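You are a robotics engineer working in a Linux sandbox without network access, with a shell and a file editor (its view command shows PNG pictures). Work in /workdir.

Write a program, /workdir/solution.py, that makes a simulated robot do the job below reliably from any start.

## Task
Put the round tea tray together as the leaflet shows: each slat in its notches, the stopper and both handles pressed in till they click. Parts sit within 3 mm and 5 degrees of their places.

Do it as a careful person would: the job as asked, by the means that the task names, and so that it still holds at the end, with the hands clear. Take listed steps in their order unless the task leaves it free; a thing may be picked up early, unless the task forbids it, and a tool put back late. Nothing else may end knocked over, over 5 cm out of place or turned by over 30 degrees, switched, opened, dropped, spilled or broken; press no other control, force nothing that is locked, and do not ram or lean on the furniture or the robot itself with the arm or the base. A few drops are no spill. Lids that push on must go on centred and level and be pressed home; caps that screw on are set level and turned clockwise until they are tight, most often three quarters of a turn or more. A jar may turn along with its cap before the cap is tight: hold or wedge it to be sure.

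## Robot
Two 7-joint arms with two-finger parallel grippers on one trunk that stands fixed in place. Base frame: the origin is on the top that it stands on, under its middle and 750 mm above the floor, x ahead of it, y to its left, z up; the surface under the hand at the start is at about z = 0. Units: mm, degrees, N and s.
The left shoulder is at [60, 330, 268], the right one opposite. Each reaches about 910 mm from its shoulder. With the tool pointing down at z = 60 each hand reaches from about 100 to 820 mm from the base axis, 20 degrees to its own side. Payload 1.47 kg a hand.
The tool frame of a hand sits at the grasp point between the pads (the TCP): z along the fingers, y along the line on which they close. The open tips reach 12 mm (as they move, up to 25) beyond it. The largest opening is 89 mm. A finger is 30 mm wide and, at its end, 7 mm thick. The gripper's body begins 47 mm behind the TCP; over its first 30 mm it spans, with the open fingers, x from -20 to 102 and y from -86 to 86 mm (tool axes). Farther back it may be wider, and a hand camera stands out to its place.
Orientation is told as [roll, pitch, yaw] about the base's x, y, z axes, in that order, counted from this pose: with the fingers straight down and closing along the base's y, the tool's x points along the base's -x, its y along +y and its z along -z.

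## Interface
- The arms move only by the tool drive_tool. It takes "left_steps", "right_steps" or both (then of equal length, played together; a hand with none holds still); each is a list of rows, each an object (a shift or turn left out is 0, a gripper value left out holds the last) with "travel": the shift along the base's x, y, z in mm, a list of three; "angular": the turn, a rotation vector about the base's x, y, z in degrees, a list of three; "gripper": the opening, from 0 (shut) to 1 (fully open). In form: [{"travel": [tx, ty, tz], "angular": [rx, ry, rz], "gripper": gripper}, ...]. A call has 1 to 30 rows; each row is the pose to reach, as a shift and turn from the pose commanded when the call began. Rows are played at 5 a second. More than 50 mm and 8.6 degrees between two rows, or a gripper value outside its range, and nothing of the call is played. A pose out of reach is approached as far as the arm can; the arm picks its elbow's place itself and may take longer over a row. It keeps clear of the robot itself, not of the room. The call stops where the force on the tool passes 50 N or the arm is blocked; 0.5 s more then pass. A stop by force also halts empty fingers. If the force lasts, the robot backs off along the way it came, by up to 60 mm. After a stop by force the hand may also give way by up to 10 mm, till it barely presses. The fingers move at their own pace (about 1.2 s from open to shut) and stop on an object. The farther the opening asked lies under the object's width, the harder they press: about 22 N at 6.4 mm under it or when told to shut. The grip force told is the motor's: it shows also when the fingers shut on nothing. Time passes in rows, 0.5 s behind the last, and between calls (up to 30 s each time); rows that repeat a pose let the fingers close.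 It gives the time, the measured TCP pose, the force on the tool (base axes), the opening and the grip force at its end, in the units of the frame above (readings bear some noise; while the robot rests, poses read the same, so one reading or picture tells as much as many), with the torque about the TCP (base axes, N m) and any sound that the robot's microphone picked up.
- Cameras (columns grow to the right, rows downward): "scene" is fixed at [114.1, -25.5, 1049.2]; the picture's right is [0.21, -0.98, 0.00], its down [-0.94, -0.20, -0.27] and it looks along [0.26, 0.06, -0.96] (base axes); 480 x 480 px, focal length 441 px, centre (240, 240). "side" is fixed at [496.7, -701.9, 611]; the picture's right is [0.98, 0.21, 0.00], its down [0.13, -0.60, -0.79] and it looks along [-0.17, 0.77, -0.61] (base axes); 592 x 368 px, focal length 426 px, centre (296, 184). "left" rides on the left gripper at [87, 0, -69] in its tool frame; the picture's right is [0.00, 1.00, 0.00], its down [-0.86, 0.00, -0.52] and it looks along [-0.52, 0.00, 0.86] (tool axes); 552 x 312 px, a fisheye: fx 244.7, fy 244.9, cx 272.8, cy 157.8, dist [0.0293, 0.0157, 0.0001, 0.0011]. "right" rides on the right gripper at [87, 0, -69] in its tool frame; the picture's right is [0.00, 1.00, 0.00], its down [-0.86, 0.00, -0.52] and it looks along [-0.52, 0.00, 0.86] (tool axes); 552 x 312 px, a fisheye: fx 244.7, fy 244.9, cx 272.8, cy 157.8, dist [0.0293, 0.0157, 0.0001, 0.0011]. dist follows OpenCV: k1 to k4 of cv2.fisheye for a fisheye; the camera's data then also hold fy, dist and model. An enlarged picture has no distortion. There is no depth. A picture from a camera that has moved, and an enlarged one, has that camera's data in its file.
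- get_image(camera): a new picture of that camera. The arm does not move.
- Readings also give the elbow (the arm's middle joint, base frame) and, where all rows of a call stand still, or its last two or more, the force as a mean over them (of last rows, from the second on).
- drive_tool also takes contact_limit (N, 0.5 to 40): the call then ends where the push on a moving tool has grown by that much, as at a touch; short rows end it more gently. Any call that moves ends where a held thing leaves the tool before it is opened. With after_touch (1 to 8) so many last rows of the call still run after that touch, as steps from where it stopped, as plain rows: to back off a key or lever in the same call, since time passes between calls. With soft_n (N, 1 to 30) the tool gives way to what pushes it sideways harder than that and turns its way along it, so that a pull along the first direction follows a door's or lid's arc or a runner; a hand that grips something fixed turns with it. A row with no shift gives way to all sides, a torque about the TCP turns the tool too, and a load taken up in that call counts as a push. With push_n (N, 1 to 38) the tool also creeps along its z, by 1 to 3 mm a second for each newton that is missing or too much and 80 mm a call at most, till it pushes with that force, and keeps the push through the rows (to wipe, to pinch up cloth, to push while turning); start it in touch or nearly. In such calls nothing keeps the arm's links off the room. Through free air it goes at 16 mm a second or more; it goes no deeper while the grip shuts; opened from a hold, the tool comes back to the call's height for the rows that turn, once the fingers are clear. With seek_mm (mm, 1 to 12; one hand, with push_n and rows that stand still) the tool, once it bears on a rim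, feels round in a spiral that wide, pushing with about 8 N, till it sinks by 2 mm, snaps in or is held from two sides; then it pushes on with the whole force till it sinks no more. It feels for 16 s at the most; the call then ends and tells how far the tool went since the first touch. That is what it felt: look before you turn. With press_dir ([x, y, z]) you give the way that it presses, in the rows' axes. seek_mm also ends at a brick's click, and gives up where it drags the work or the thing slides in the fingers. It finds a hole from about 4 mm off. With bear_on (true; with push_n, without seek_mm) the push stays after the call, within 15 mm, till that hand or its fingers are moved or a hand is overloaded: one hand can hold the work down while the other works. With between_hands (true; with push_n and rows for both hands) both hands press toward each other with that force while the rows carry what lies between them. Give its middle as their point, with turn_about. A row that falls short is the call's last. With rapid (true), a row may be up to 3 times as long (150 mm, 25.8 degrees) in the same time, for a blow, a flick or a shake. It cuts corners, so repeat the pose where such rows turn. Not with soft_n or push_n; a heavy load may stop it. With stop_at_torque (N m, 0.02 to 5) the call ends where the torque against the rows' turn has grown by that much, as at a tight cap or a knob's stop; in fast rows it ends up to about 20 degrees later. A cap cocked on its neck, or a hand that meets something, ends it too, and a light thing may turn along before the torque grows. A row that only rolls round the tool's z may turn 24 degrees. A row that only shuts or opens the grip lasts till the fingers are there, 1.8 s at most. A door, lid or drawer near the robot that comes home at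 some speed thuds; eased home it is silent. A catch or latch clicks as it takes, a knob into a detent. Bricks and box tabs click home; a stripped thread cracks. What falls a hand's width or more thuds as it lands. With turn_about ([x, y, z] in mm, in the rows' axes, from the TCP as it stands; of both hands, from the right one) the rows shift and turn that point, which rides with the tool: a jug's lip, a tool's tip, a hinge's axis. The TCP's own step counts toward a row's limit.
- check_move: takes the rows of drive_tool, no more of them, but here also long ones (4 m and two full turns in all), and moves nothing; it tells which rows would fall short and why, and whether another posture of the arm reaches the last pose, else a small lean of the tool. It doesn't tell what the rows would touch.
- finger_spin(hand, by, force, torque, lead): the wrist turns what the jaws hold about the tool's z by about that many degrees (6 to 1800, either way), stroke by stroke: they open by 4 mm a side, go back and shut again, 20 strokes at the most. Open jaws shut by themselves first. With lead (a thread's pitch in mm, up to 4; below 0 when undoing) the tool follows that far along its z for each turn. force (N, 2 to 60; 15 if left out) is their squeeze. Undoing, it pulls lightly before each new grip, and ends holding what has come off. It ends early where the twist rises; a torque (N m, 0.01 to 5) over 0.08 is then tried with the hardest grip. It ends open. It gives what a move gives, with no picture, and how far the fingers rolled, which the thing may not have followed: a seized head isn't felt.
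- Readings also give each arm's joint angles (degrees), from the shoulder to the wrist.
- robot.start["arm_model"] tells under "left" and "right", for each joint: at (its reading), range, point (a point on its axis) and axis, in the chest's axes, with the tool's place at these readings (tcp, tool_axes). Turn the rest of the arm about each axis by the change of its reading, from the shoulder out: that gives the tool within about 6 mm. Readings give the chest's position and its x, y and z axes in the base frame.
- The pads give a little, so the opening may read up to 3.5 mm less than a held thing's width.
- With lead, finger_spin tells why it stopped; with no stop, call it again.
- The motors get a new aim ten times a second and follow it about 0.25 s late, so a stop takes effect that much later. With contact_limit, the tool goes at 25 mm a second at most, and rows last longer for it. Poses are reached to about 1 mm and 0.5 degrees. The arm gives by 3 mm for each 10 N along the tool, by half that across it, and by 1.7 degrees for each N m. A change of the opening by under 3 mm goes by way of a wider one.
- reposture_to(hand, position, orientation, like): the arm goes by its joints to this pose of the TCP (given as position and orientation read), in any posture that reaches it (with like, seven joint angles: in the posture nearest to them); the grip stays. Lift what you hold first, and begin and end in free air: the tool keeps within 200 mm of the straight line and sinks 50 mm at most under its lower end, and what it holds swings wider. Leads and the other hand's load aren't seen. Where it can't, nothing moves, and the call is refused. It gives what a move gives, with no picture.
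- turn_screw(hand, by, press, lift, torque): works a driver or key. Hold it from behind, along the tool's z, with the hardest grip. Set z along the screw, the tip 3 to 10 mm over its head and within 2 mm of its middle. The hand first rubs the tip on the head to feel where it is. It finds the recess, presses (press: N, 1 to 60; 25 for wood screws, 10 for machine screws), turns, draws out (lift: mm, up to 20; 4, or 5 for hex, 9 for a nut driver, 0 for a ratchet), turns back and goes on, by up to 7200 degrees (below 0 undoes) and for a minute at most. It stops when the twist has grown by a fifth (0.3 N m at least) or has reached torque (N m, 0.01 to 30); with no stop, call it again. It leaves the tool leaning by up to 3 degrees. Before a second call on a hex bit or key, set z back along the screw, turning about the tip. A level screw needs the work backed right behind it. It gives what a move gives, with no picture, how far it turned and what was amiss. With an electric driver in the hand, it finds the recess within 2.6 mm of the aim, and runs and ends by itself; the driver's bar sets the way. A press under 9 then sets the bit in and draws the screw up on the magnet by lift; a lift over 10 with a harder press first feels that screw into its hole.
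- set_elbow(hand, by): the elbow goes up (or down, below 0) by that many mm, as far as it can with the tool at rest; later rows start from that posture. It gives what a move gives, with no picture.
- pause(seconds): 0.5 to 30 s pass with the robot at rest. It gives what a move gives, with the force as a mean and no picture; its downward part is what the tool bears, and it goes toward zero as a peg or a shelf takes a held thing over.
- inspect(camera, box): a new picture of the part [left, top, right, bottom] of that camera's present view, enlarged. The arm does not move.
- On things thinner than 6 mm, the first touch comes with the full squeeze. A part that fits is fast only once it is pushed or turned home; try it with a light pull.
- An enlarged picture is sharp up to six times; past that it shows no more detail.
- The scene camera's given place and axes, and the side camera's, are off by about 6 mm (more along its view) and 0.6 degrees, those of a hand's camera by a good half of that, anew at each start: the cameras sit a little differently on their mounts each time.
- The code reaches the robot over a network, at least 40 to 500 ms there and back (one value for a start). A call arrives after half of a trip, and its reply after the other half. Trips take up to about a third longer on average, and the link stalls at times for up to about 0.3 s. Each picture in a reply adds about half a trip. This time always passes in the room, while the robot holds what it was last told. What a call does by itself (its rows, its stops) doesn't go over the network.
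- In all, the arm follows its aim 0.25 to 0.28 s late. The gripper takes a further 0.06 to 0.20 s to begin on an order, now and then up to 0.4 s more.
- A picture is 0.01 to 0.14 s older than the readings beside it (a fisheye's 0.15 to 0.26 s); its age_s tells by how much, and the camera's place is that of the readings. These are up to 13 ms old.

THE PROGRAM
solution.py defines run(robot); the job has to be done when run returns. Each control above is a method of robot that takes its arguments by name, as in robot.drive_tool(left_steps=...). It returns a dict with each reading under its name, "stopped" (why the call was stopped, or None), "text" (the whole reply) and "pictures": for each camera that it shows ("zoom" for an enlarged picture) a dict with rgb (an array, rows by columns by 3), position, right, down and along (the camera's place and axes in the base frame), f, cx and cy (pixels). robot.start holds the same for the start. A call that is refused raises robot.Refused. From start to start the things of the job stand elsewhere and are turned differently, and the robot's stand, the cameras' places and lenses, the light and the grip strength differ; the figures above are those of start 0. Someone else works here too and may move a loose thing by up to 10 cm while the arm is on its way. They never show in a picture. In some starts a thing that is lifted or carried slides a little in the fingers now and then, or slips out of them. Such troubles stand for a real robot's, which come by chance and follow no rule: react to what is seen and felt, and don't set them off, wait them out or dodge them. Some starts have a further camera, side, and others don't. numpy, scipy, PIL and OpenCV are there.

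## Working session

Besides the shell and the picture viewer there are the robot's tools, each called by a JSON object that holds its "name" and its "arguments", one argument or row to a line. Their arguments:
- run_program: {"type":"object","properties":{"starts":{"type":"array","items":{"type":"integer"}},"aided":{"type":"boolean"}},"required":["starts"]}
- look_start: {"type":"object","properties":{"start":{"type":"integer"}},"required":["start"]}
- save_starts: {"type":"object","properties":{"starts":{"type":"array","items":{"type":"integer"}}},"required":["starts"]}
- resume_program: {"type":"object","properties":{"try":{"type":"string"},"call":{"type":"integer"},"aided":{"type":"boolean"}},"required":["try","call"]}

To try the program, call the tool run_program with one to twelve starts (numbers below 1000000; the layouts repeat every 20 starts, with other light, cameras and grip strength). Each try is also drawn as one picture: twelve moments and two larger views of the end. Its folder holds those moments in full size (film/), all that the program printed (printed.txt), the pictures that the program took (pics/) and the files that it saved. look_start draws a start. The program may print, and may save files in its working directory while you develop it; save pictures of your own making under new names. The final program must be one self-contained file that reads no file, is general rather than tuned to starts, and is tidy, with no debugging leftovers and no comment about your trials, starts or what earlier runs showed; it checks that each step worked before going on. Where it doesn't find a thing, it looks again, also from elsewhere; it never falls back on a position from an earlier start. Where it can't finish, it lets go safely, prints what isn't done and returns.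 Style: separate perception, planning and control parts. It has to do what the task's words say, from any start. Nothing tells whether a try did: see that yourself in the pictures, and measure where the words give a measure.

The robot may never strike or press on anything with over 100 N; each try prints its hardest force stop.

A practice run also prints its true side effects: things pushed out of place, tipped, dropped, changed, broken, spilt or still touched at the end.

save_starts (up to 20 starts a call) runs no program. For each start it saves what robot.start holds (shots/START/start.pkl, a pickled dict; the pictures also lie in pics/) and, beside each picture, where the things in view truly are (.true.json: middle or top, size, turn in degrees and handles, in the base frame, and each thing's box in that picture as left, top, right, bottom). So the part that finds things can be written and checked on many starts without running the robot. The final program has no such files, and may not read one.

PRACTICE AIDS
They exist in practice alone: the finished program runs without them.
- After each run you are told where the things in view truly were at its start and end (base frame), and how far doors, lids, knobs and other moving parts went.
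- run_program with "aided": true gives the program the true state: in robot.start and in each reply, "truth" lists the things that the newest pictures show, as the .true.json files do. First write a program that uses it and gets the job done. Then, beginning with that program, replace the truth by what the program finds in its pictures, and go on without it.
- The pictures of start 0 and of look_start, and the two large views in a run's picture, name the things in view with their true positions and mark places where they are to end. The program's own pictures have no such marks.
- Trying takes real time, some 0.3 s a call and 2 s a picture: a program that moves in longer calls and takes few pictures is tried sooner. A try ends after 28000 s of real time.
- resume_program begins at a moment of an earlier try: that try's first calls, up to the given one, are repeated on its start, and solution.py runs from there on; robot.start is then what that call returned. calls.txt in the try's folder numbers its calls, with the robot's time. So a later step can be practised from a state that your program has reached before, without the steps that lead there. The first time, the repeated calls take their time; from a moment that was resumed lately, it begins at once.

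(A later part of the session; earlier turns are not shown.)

```bash
cd /workdir; cat src/30_perception*
```

```text
# ======================================================================
# Perception: pictures, tall things, the tub and the parts
# ======================================================================

class View:
    """An enlarged picture of a hand camera, with the grippers that may cover things in it."""

    def __init__(self, picture, T, hand, shields):
        self.mounted, self.hand, self.shields = T, hand, shields
        self.f, self.centre = picture["f"], np.array([picture["cx"], picture["cy"]]) - 0.5
        self.log = np.log(cv2.GaussianBlur(picture["rgb"].astype(np.float32), (0, 0), 0.7) + 6)
        self.size = np.array(self.log.shape[1::-1])

    @property
    def T(self):
        return nudged(self.mounted, self.hand.camera_error)

    def project(self, points, T=None):
        """Pixels of the points, and the mm that a pixel spans there."""
        seen = apply(inv(self.T if T is None else T), points)
        scale = np.maximum(seen[..., 2], 1) / self.f
        return self.centre + seen[..., :2] / scale[..., None], scale

    def rays(self, pixels):
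        return np.concatenate([(pixels - self.centre) / self.f, np.ones_like(pixels[..., :1])], -1) @ self.T[:3, :3].T

    def sample(self, pixels, image=None):
        pixels = pixels.astype(np.float32)
        return cv2.remap(self.log if image is None else image, pixels[..., 0], pixels[..., 1], cv2.INTER_LINEAR,
                         borderMode=cv2.BORDER_REPLICATE)

    def open_mask(self):
        """The pixels that no gripper covers."""
        mask = np.ones(self.size[::-1], np.uint8)
        for shield in self.shields:
            for corners in shield.corners():
                cut = np.linspace(corners[:, None], corners[None], 9).reshape(-1, 3)
                pixels, scale = self.project(cut)
                pixels = pixels[scale * self.f > 20]
                if len(pixels) > 2:
                    cv2.fillConvexPoly(mask, cv2.convexHull(pixels.astype(np.int32)), 0)
        mask[[0, -1]] = mask[:, [0, -1]] = 0
        return cv2.erode(mask, np.ones((15, 15), np.uint8))

    def shows(self, points, pixels):
        shown = ((pixels > 4) & (pixels < self.size - 5)).all(1)
        for shield in self.shields:
            shown &= ~shield.hides(points, self.T[:3, 3], 0.3)
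        return shown


class Plan:
    """A level grid over the table, on which pictures are laid."""

    def __init__(self, views, height, cell=2.0):
        feet = np.array([view.T[:2, 3] for view in views])
        self.corner, self.cell = np.maximum(feet.min(0) - 380, (60, -700)), cell
        counts = (np.minimum(feet.max(0) + 300, (720, 700)) - self.corner) / cell
        self.points = self.place(np.moveaxis(np.indices(counts.astype(int)), 0, -1), height)
        self.layers = []
        for view in views:
            pixels = view.project(self.points)[0]
            self.layers.append((view.sample(pixels), view.sample(pixels, view.open_mask()) > 0))

    def place(self, cells, height):
        cells = np.asarray(cells, float)
        return np.concatenate([self.corner + self.cell * cells, np.full_like(cells[..., :1], height)], -1)

    def cells(self, points):
        return (points[..., :2] - self.corner) / self.cell

    def fuse(self, measure):
        """Mean of a measure over the pictures, where the better lit ones count more."""
        total, weight = 0.0, 1e-6
        for log, seen in self.layers:
            if seen.any():
                light = log @ LIGHT
                share = seen * np.exp(2 * cv2.blur(light - np.median(light[seen]), (9, 9)))
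                total, weight = total + share * measure(log, seen), weight + share
        return (total / weight).astype(np.float32)


def clutter_map(views):
    """A function that tells how much detail the table shows at some points; bare table has least."""
    def detail(log, _):
        return np.abs(cv2.GaussianBlur(log, (0, 0), 0.8) - cv2.GaussianBlur(log, (0, 0), 3)).max(2)

    plan = Plan(views, 0, cell=2.5)
    amount = plan.fuse(detail)
    amount = cv2.blur(np.where(amount > 0, amount, amount.max() / 4), (17, 17))
    return lambda points: ndimage.map_coordinates(amount, plan.cells(points).T, order=0, cval=1).mean()


def grey_things(views):
    """Points over what is greyer than the wooden table: the low boards, and the cloth, which is lighter and higher.
    Glare looks grey too, but not from all sides."""
    plan, warmths, lights = Plan(views, 8), [], []
    for log, seen in plan.layers:
        for values, weights in ((warmths, tint(1, 1)), (lights, LIGHT)):
            value = cv2.blur(log @ weights, (3, 3))
            values.append(np.where(seen, value - np.median(value[seen]), -9))
    lightest = np.max(lights, 0)
    warmth = np.where(np.array(lights) > lightest - 0.5, warmths, -9).max(0)
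    grey = ndimage.binary_opening((warmth < -0.15) & (lightest > -9), iterations=2)
    labels, heights = ndimage.label(ndimage.binary_closing(grey, iterations=2))[0], np.zeros(grey.shape)
    for label in np.flatnonzero(np.bincount(labels.ravel()) > 400)[1:]:
        region = labels == label
        table = np.percentile(lightest[ndimage.binary_dilation(region, iterations=20) & ~region], 65)
        heights[region] = CLOTH_HEIGHT if np.median(lightest[region]) > table + 0.14 else BOARD_HEIGHT
    return np.column_stack([plan.points[heights > 0, :2], heights[heights > 0]])


def tall_points(views, floor=48.0):
    """Points on things taller than the parts, by a plane sweep through nearby pictures."""
    def texture(view):
        small = cv2.resize(view.log, None, fx=0.5, fy=0.5, interpolation=cv2.INTER_AREA)
        detail = small - cv2.GaussianBlur(small, (0, 0), 2.5)
        return np.dstack([detail @ LIGHT, view.open_mask()[::2, ::2]])

    main, eye = views[0], views[0].T[:3, 3]
    (own, seen), others = np.moveaxis(texture(main), 2, 0), [(view, texture(view)) for view in views[1:]]
    rays = main.rays(2 * np.moveaxis(np.indices(own.shape)[::-1], 0, -1) + 0.5)
    heights = eye[2] - 1 / np.linspace(1 / (eye[2] + 150), 1 / (eye[2] - 310), 90)
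    frame = np.array([(0, 0), (0, 99), (99, 99), (99, 0)])
    energy, costs = cv2.blur(own * own, (7, 7)), []
    for height in heights:
        corners = rays[frame[:, 1], frame[:, 0]]
        corners = eye + corners * (height - eye[2]) / corners[:, 2:]
        worst = 0
        for view, image in others:
            warp = cv2.getPerspectiveTransform(np.float32(view.project(corners)[0] - 0.5) / 2, np.float32(frame))
            theirs, covered = np.moveaxis(cv2.warpPerspective(image, warp, own.shape[::-1]), 2, 0)
            cost = cv2.blur((own - theirs) ** 2, (7, 7)) / (energy + cv2.blur(theirs * theirs, (7, 7)) + 1e-4)
            worst = np.maximum(worst, np.where(covered > 0.99, cost, -1 if height < floor and height > -10 else 1))
        costs.append(worst)
    costs = np.array(costs, np.float32)
    best, least = costs.argmin(0), costs.min(0)
    rival = np.where(np.abs(np.arange(len(heights))[:, None, None] - best) > 3, costs, 1).min(0)
    low = costs[heights < floor - 12].min(0)
    sure = (seen > 0) & (energy > 3e-4) & (least < 0.2) & (least < 0.7 * rival) & (least < 0.5 * low)
    sure &= (heights[best] > floor) & (best < len(heights) - 1)
    points = eye + rays[sure] * ((heights[best[sure]] - eye[2]) / rays[sure][:, 2])[:, None]
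    return points[cKDTree(points).query_ball_point(points, 12, return_length=True) >= 25] if sure.any() else points


def solid_points(points, least=120):
    """The points without the small specks among them."""
    if not len(points):
        return points
    cells = ((points[:, :2] - points[:, :2].min(0)) // 8).astype(int)
    filled = np.zeros(cells.max(0) + 1, bool)
    filled[tuple(cells.T)] = True
    labels = ndimage.label(filled, np.ones((3, 3)))[0][tuple(cells.T)]
    return points[np.bincount(labels)[labels] >= least]


@dataclass(eq=False)
class Fit:
    T: np.ndarray
    shape: Shape = None
    support: float = 0.0        # share of the model's edges that the pictures bear out
    length: float = 0.0         # mm of edge seen in a picture, on average
    mount: np.ndarray = None
    measured: bool = False      # from close by

    @property
    def cloud(self):
        return apply(self.T, self.shape.skin)

    def on_table(self):
        """The pose, raised if it reaches below the table."""
        return shifted(self.T, max(-self.cloud[:, 2].min(), 0) * Z)

    def box(self, margin=0.0):
        size = self.shape.size / 2 + margin
        return Boxes(np.column_stack([-size, size]), self.T)


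OUTLINE_MOVES = np.float32(list(itertools.product(*[np.linspace(-0.85, 0.85, 13)] * 2, *[np.linspace(-0.4, 0.4, 5)] * 2)))


def common_move(steps, pixels, normals):
    """Index along each normal under the shift, swell and turn of the whole outline that meets most edges."""
    count = steps.shape[1] // 2
    spokes = pixels - pixels.mean(0)
    spokes /= np.linalg.norm(spokes, axis=1).max()
    effects = np.column_stack([normals, (spokes * normals).sum(1), (spokes[:, ::-1] * (1, -1) * normals).sum(1)])
    some = slice(None, None, len(steps) // 110 + 1)
    table = np.pad(np.minimum(steps[some], 0.2), ((0, 0), (2 * count,) * 2)).astype(np.float32)
    index = np.float32(count * effects[some]) @ OUTLINE_MOVES.T
    index += np.float32(3 * count + 0.5 + table.shape[1] * np.arange(len(table)))[:, None]
    gain = table.take(index.astype(np.int32)).mean(0) * (1 - 0.08 * (OUTLINE_MOVES ** 2).sum(1))
    return count * (1 + effects @ OUTLINE_MOVES[gain.argmax()])


def find_steps(view, pixels, normals, weights, reach, together):
    """Offset in pixels and strength of the best edge along each normal.

    With LIGHT any step in brightness counts, else a fall of the tint outward."""
    stride = max(reach / 10, 0.7)
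    count, width = int(np.ceil(reach / stride)), 2 if weights is LIGHT else 3
    offsets = stride * np.arange(-count - width - 1, count + width + 2)
    lines = pixels[:, None] + offsets[:, None] * normals[:, None]
    aside = 1.5 * normals[:, None, ::-1] * (1, -1)
    profile = sum(view.sample(lines + k * aside) for k in (-1, 0, 1)) @ weights / 3
    if weights is not LIGHT:
        behind = np.median(profile[:, -count // 2 - width:], axis=1, keepdims=True)
        profile = 0.3 * np.tanh(np.maximum(profile - behind, -0.05) / 0.3)
    steps = ndimage.correlate1d(profile, np.r_[np.ones(width), 0, -np.ones(width)] / width)[:, width:-width]
    steps = np.abs(steps) if weights is LIGHT else steps
    inner, index = steps[:, 1:-1], np.arange(2 * count + 1)
    if together:
        near = np.exp(-((index - common_move(inner, pixels, normals)[:, None]) / 2) ** 2)
    else:
        near = 1 - 0.4 * (index / count - 1) ** 2
    peaks = (inner >= steps[:, :-2]) & (inner >= steps[:, 2:])
    best, rows = (inner * peaks * near).argmax(1), np.arange(len(steps))
    before, peak, after = (steps[rows, best + k] for k in range(3))
    between = np.clip((before - after) / np.minimum(2 * (before - 2 * peak + after), -1e-6), -0.5, 0.5)
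    return stride * (best - count + between), np.maximum(peak, 0) * peaks[rows, best]


def fit_edges(edges, T, views, weights, reaches, freedom, axes=None, calibrate=False):
    """Moves a model from pose T until its edges lie on those in the pictures.

    edges(T, view, camera) gives the edge points, their pixels, outward normals and spacing.
    reaches are the search distances of the rounds, and freedom is how far the model may shift
    and turn along axes. With calibrate, the error of the camera's mount is fitted as well."""
    axes = np.eye(3) if axes is None else axes
    mount = (4, 4, 4, 0.5, 0.5, 0.5)
    spread = np.r_[freedom, 0.3, np.full(3 * len(views), 0.3), mount if calibrate else []]
    state, fit = np.zeros(len(spread)), Fit(T)
    contrast = 0.08 if weights is LIGHT else 0.12
    for reach in reaches:
        blocks = []
        for index, view in enumerate(views):
            jitter = slice(7 + 3 * index, 10 + 3 * index)
            camera = shifted(nudged(view.T, state[-6:]) if calibrate else view.T, state[jitter])
            points, pixels, normals, spacing = edges(T, view, camera)
            if len(points) < 8:
                continue
            scale = view.project(points, camera)[1]
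            offsets, strength = find_steps(view, pixels, normals, weights, max(reach / scale.mean(), 2.5), reach > 6)
            slope = -((pixels - view.centre) * normals).sum(1) / view.f
            across = np.column_stack([normals, slope]) @ camera[:3, :3].T
            J = np.zeros((len(points), len(state)))
            J[:, :6] = np.hstack([across @ axes, np.radians(np.cross(points - T[:3, 3], across)) @ axes])
            J[:, 6], J[:, jitter] = scale * (weights is not LIGHT), -across
            if calibrate:
                lever = np.radians(np.cross(points - camera[:3, 3], across))
                J[:, -6:] = -np.hstack([across @ camera[:3, :3], lever @ camera[:3, :3]])
            blocks.append((J, offsets * scale - J[:, 6] * state[6], np.minimum(strength / contrast, 1),
                           np.maximum(0.8 * scale, 0.3), np.broadcast_to(spacing, len(points))))
        if not blocks:
            return Fit(T)
        J, miss, trust, blur, spacing = map(np.concatenate, zip(*blocks))
        step = np.zeros(len(state))
        for loose in (0.8, 0.4, 0.2, 0.12):
            width = np.maximum(loose * reach, blur)
            weight = trust ** 2 * spacing / spacing.mean() / (1 + ((miss - J @ step) / width) ** 2) ** 2 / (3 * blur ** 2)
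            step = np.linalg.solve((J.T * weight) @ J + np.diag(spread ** -2), J.T @ (weight * miss) - state / spread ** 2)
        state += step
        T = pose(T[:3, 3] + axes @ step[:3], rot(axes @ step[3:6]) @ T[:3, :3])
        borne = trust * np.exp(-0.5 * ((miss - J @ step) / blur) ** 2)
        fit = Fit(T, None, np.average(borne, weights=spacing), spacing.sum() / len(views), mount=state[-6:])
    return fit


@lru_cache(maxsize=1)
def tub_lines():
    """The tub's sharp edges as points with their directions."""
    ear = TUB_HEIGHT - 0.35
    circles = [(88.1, TUB_HEIGHT - 0.15, 70, (0, 0)), (86.1, TUB_FLOOR, 70, (0, 0)), (5.0, TUB_FLOOR - 1.5, 16, (0, 0))]
    circles += [(3.4, ear, 14, (a * HOLE_X, b * HOLE_Y)) for a in (1, -1) for b in (1, -1)]
    lines = [(ring(*circle), np.cross(Z, ring(1, 0, circle[2]))) for circle in circles]
    sides = ((-30, 115.1), (30, 115.1), 24), ((31.9, 96), (31.9, 113), 12), ((-31.9, 96), (-31.9, 113), 12)
    for s, (a, b, count) in itertools.product((1, -1), sides):
        a, b = np.r_[s * np.array(a), ear], np.r_[s * np.array(b), ear]
        lines.append((np.linspace(a, b, count), np.tile(unit(b - a), (count, 1))))
    return tuple(map(np.vstack, zip(*lines)))


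def tub_edges(T, view, camera, covers=()):
    points, along = tub_lines()
    eye = apply(inv(T), camera[:3, 3])
    at_rim = points + (eye - points) * ((TUB_HEIGHT - points[:, 2]) / (eye[2] - points[:, 2]))[:, None]
    sunk = points[:, 2] <= TUB_FLOOR
    rim = ~sunk & (np.hypot(points[:, 0], points[:, 1]) < 90)
    shown = ~(sunk & (np.hypot(at_rim[:, 0], at_rim[:, 1]) > 85.5))
    shown &= ~(rim & (((eye - points) * unit(points * (1, 1, 0))).sum(1) > -17))
    points, along = apply(T, points), along @ T[:3, :3].T
    pixels = view.project(points, camera)[0]
    shown &= view.shows(points, pixels)
    for cover in covers:
        shown &= ~cover.hides(points, camera[:3, 3], 1.5)
    normals = unit(view.project(points + 0.1 * along, camera)[0] - pixels)[:, ::-1] * (1, -1)
    return points[shown], pixels[shown], normals[shown], 3.0


def measure_tub(T, views, covers=(), rough=False, turn=10.0, calibrate=False):
    """The tub's pose from a guess at it, which may be rough, and off by about turn degrees."""
    reaches = ((14, 10, 7, 4, 3) if rough else ()) + (2.5, 2, 1.5, 1, 1)
    freedom = (20, 20, 0.2, 0.03, 0.03, turn)
    return fit_edges(partial(tub_edges, covers=covers), T, views, LIGHT, reaches, freedom, calibrate=calibrate)


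def spot_tub(views):
    """The tub's rough pose, from its green rim and ears, or None."""
    def green(log, seen):
        lit = seen & (log @ LIGHT > np.median((log @ LIGHT)[seen]) - 0.3)
        red, yellow = (v - np.median(v[lit]) for v in (log @ tint(red=1), log @ tint(yellow=1)))
        return (red < -0.06) & (yellow > -0.13)

    plan = Plan(views, TUB_HEIGHT - 4)
    mask = plan.fuse(green)
    x, y = np.indices((121, 121)) * plan.cell - 60 * plan.cell
    radius = np.hypot(x, y)
    rim, around = (radius > 84) & (radius < TUB_RADIUS), (radius > 97) & (radius < 112)
    match = cv2.filter2D(mask, -1, np.float32(rim / rim.sum() - around / around.sum()), borderType=cv2.BORDER_CONSTANT)
    if match.max() < 0.33:
        return None
    centre = plan.place(np.unravel_index(match.argmax(), match.shape), 0)
    ear = np.array([(x, s * y, 0) for x in range(-30, 31, 4) for y in (100, 104, 108, 112) for s in (1, -1)])
    options = [pose(centre, rot(angle * Z)) for angle in range(-90, 90)]
    return max(options, key=lambda T: ndimage.map_coordinates(mask, plan.cells(apply(T, ear)).T, order=1).sum())


def silhouette(T, view, camera, shape, covers=()):
    """Points along the outline of a part, as a camera sees it."""
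    corners = apply(T, shape.corners)
    flat, scale = view.project(corners, camera)
    flat = np.clip(flat, -3000, 3000).astype(np.float32)
    firsts = np.cumsum([0] + [len(piece) for piece in shape.pieces])
    hulls = [a + cv2.convexHull(flat[a:b], returnPoints=False)[:, 0] for a, b in zip(firsts, firsts[1:])]
    a, b = np.concatenate(hulls), np.concatenate([np.roll(hull, -1) for hull in hulls])
    lengths = np.linalg.norm(flat[b] - flat[a], axis=1) * (scale[a] + scale[b]) / 2
    ends = np.cumsum(lengths)
    spacing = max(2 * scale.mean(), shape.size.max() / 120, 0.6)
    along = np.arange(spacing / 2, ends[-1], spacing)
    edge = np.searchsorted(ends, along)
    a, b = a[edge], b[edge]
    points = corners[b] + ((ends[edge] - along) / lengths[edge])[:, None] * (corners[a] - corners[b])
    pixels = view.project(points, camera)[0]
    normals = unit(flat[b] - flat[a])[:, ::-1] * (1, -1)
    shown = view.shows(points, pixels)
    if len(hulls) > 1:
        body = np.zeros(view.size[::-1], np.uint8)
        for hull in hulls:
            cv2.fillConvexPoly(body, np.rint(flat[hull] * 8).astype(np.int32), 255, shift=3)
        shown &= view.sample((pixels + 2.2 * normals)[None], body)[0] < 100
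    for cover in covers:
        shown[shown] = ~cover.hides(points[shown], camera[:3, 3], 0.3)
    at_end = np.abs((points[shown] - T[:3, 3]) @ T[:3, 0]) > max(shape.size[0] / 2 - 9, 30)
    return points[shown], pixels[shown], normals[shown], spacing * (1 + 4 * at_end)


def fit_part(shape, T, views, reaches, rise=20.0, freedom=None, axes=None, covers=()):
    """Fits a part's outline. Unless a freedom is given, it may slide over the table, move up or down
    by about rise, and turn as far as its form lets that be seen."""
    if freedom is None:
        freedom = (20, 20, rise, *{"slat": (1.5, 10, 15), "bearer": (8, 8, 10)}.get(shape.kind, (20, 20, 20)))
        axes = rot(heading(T[:, 0]) * Z)
    fit = fit_edges(partial(silhouette, shape=shape, covers=covers), T, views, shape.tint, reaches, freedom, axes)
    fit.shape = shape
    return fit


def colour_agrees(fit, views, slack=0.0):
    """Whether a fitted part has the colour of its kind: red, dark wood, or yellowish."""
    points, shades = apply(fit.T, fit.shape.outline), []
    for view in views:
        pixels = view.project(points)[0]
        pixels = pixels[view.shows(points, pixels)]
        if len(pixels) > 5:
            colour = np.median(view.sample(pixels[None])[0], 0) - np.median(view.log[::8, ::8], (0, 1)) / 2
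            shades += [colour @ tint(1, -0.6)] * len(pixels)
    low, high = fit.shape.shade
    return bool(shades) and low - slack < np.median(shades) < high + slack


def best_views(views, point, count):
    """The pictures that show a point best, from different sides."""
    chosen = []
    around = point + np.vstack([ring(50, 0, 6), ring(12, 0, 6)])
    shown = {view: view.shows(around, view.project(around)[0]).mean() for view in views}
    for view in sorted(views, key=lambda view: np.linalg.norm(view.T[:3, 3] - point) / (shown[view] + 1e-3)):
        if shown[view] > 0.4 and all(np.linalg.norm(view.T[:3, 3] - other.T[:3, 3]) > 45 for other in chosen):
            chosen.append(view)
    return chosen[:count]


def best_fit(shape, guesses, views, reaches, keep=3, **options):
    """The best fit from several guesses, of which the poor ones are dropped early."""
    early = sorted((fit_part(shape, T, views, reaches[:2], **options) for T in guesses), key=lambda fit: -fit.support)
    return max((fit_part(shape, fit.T, views, reaches[2:], **options) for fit in early[:keep]), key=lambda fit: fit.support)


def measure_part(rough, views, covers, shapes):
    """A loose part's pose from close pictures, or None. Each way in which it may lie is tried, and for a long part
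    each long one among the shapes, laid from either end. If it was taken for the first shape, that has the doubt."""
    fits = []
    for shape in filter(rough.shape.resembles, dict.fromkeys(shapes)):
        excess = (shape.size[0] - rough.shape.size[0]) / 2
        guesses = [rough.T] * (shape is rough.shape)
        for x in (excess, -excess) if abs(excess) > 2 else (0,):
            guesses += shape.lying_at(apply(rough.T, x * X), heading(rough.T[:, 0]))
        fit = best_fit(shape, guesses, views, (9, 5, 3, 2, 2, 2), keep=5 if shape is rough.shape else 2, rise=8,
                       covers=covers)
        if fit.support > 0.45 and colour_agrees(fit, views, 0.07 * (fit.support > 0.65)):
            fits.append(fit)
    fit = max(fits, key=lambda fit: fit.support + 0.05 * (fit.shape is rough.shape is shapes[0]), default=None)
    if fit:
        fit.measured, fit.T = True, fit.on_table()
        if fit.shape is STOPPER:
            fit.T = pose(fit.T[:3, 3], frame_from(x=Z + 0.2 * X, z=fit.T[:3, 2]))
    return fit


def measure_held(shape, guess, tool, width, views):
    """The pose of a part that may have slid between the pads of a tool, mainly in their own plane."""
    rock, centre = 6 if width > 40 else 1.2, pose(tip_reach(width) * Z)
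    slides = [pose((x, 0, z), rot(turn * Y)) for x, z, turn in
              ((0, 0, 0), (9, 0, 0), (-9, 0, 0), (0, 6, 0), (0, 0, 12), (0, 0, -12))]
    guesses = [tool @ centre @ slide @ inv(tool @ centre) @ guess for slide in slides]
    return best_fit(shape, guesses, views, (7, 5, 3, 2, 1.5, 1, 1), freedom=(6, 0.4, 4, rock, 8, rock), axes=tool[:3, :3])


def check_held(shape, guess, tool, view):
    """The pose of a part in a tool from the tool's own camera, which cannot tell its depth or its pitch."""
    return fit_part(shape, guess, [view], (4, 3, 2, 1.5, 1), freedom=(3, 0.4, 0.02, 0.1, 0.02, 1), axes=tool[:3, :3])


def measure_fitted(shape, T, views, covers):
    """The pose of a part at or near its place T."""
    freedom = (20, 20, 8, 0.02 if shape.long else 10, 10, 15)
    return best_fit(shape, [T, shifted(T, 5 * Z)], views, (4, 3, 2, 1.5, 1.5), freedom=freedom, axes=T[:3, :3], covers=covers)


def likely_poses(shape, plan, mark, level):
    """Yields guesses at a part's pose for each peak of the match between its top view and a map of its tint."""
    size = int(shape.size.max() / 2 / plan.cell) + 7
    poses = [spin(turn * Z) for turn in range(0, 180, 4)] if shape.long else shape.lying_at((0, 0, 0), 0)
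    around = np.moveaxis(np.indices((2 * size + 1,) * 2), 0, -1) * plan.cell - size * plan.cell
    matches = []
    for T in poses:
        body = np.ones(around.shape[:2], np.uint8)
        body[tuple(np.rint(apply(T, shape.skin[::3])[:, :2] / plan.cell).astype(int).T + size)] = 0
        off = cv2.distanceTransform(body, cv2.DIST_L2, 3) * plan.cell
        body, halo = off < 1, (off > 5) & (off < 11)
        kernel = np.float32(body / body.sum() - 0.6 * halo / halo.sum())
        matches.append(cv2.filter2D(mark, -1, kernel, borderType=cv2.BORDER_CONSTANT))
    matches = np.array(matches)
    match = matches.max(0)
    while match.max() > 0.1:
        peak = np.unravel_index(match.argmax(), match.shape)
        position, order = plan.place(peak, level), np.argsort(-matches[:, peak[0], peak[1]])
        best = shifted(poses[order[0]], position)
        yield shape.lying_at(position, heading(best[:, 0])) if shape.long else [shifted(poses[k], position) for k in order[:5]]
        local = np.abs(apply(inv(best), plan.points)[..., :2])
        match[(local < (shape.size[0] / 2, 12)).all(2) if shape.long else np.linalg.norm(plan.points - position, axis=2) < 20] = 0


def overlap(fit, other):
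    """Share of one part that lies where the other does, seen from above."""
    distances = cKDTree(apply(other.T, other.shape.outline)[:, :2]).query(apply(fit.T, fit.shape.outline)[:, :2])[0]
    return np.mean(distances < 4)


def share_out(fits, wanted):
    """Picks among rival fits, at most one to a place, those that best make up the wanted shapes."""
    places = []
    for fit in sorted(fits, key=lambda fit: -fit.support):
        place = next((place for place in places if max(overlap(fit, place[0]), overlap(place[0], fit)) > 0.4), None)
        place.append(fit) if place else places.append([fit])
    table = [[next((fit for fit in place if fit.shape is shape), None) for shape in wanted] for place in places]
    worth = np.reshape([fit.support if fit else 0 for row in table for fit in row], (len(places), len(wanted)))
    return [table[row][column] for row, column in zip(*linear_sum_assignment(-worth)) if table[row][column]]


def spot_parts(views, wanted, sought, level=16.0, lowest=-4.0):
    """Rough fits of the wanted parts at about some level; sought tells for points whether a part may lie there."""
    plan = Plan(views, level + 1, cell=2.5)
    disc = cv2.getStructuringElement(cv2.MORPH_ELLIPSE, (17, 17))

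    def narrow(shape, log, seen):
        value = cv2.GaussianBlur(log @ shape.tint, (0, 0), 0.6)
        ground = cv2.dilate(cv2.erode(np.where(seen, value, 9), disc), disc)
        return np.tanh(np.maximum(value - ground - 0.04, 0) / (0.6 if shape is STOPPER else 0.2))

    free, found = sought(plan.points), []
    for group in ([BEARER, *SLATS[:3]], [SLATS[3]], [STOPPER], [HANDLE]):
        fits = []
        for shape in filter(wanted.count, group):
            mark = plan.fuse(partial(narrow, shape)) * free
            for count, guesses in enumerate(itertools.islice(likely_poses(shape, plan, mark, level), 14)):
                near, sure = best_views(views, guesses[0][:3, 3], 3), [fit for fit in fits if fit.support > 0.6]
                if count > 1 and len(group) == 1 and len(share_out(sure, [shape] * 2)) >= wanted.count(shape):
                    break
                if colour_agrees(Fit(guesses[0], shape), near) or not shape.long:
                    fit = best_fit(shape, guesses, near, (12, 7, 4, 3, 2.5), keep=2, rise=2.5)
                    if fit.support > 0.4 and lowest < fit.T[2, 3] < level + 29 and colour_agrees(fit, near):
                        fits.append(fit)
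        for fit in share_out([fit for fit in fits if all(overlap(fit, other) < 0.4 for other in found)],
                             [shape for shape in wanted if shape in group]):
            found.append(fit)
            free &= cKDTree(fit.cloud[:, :2]).query(plan.points[..., :2], distance_upper_bound=9)[0] > 9
    return found
```

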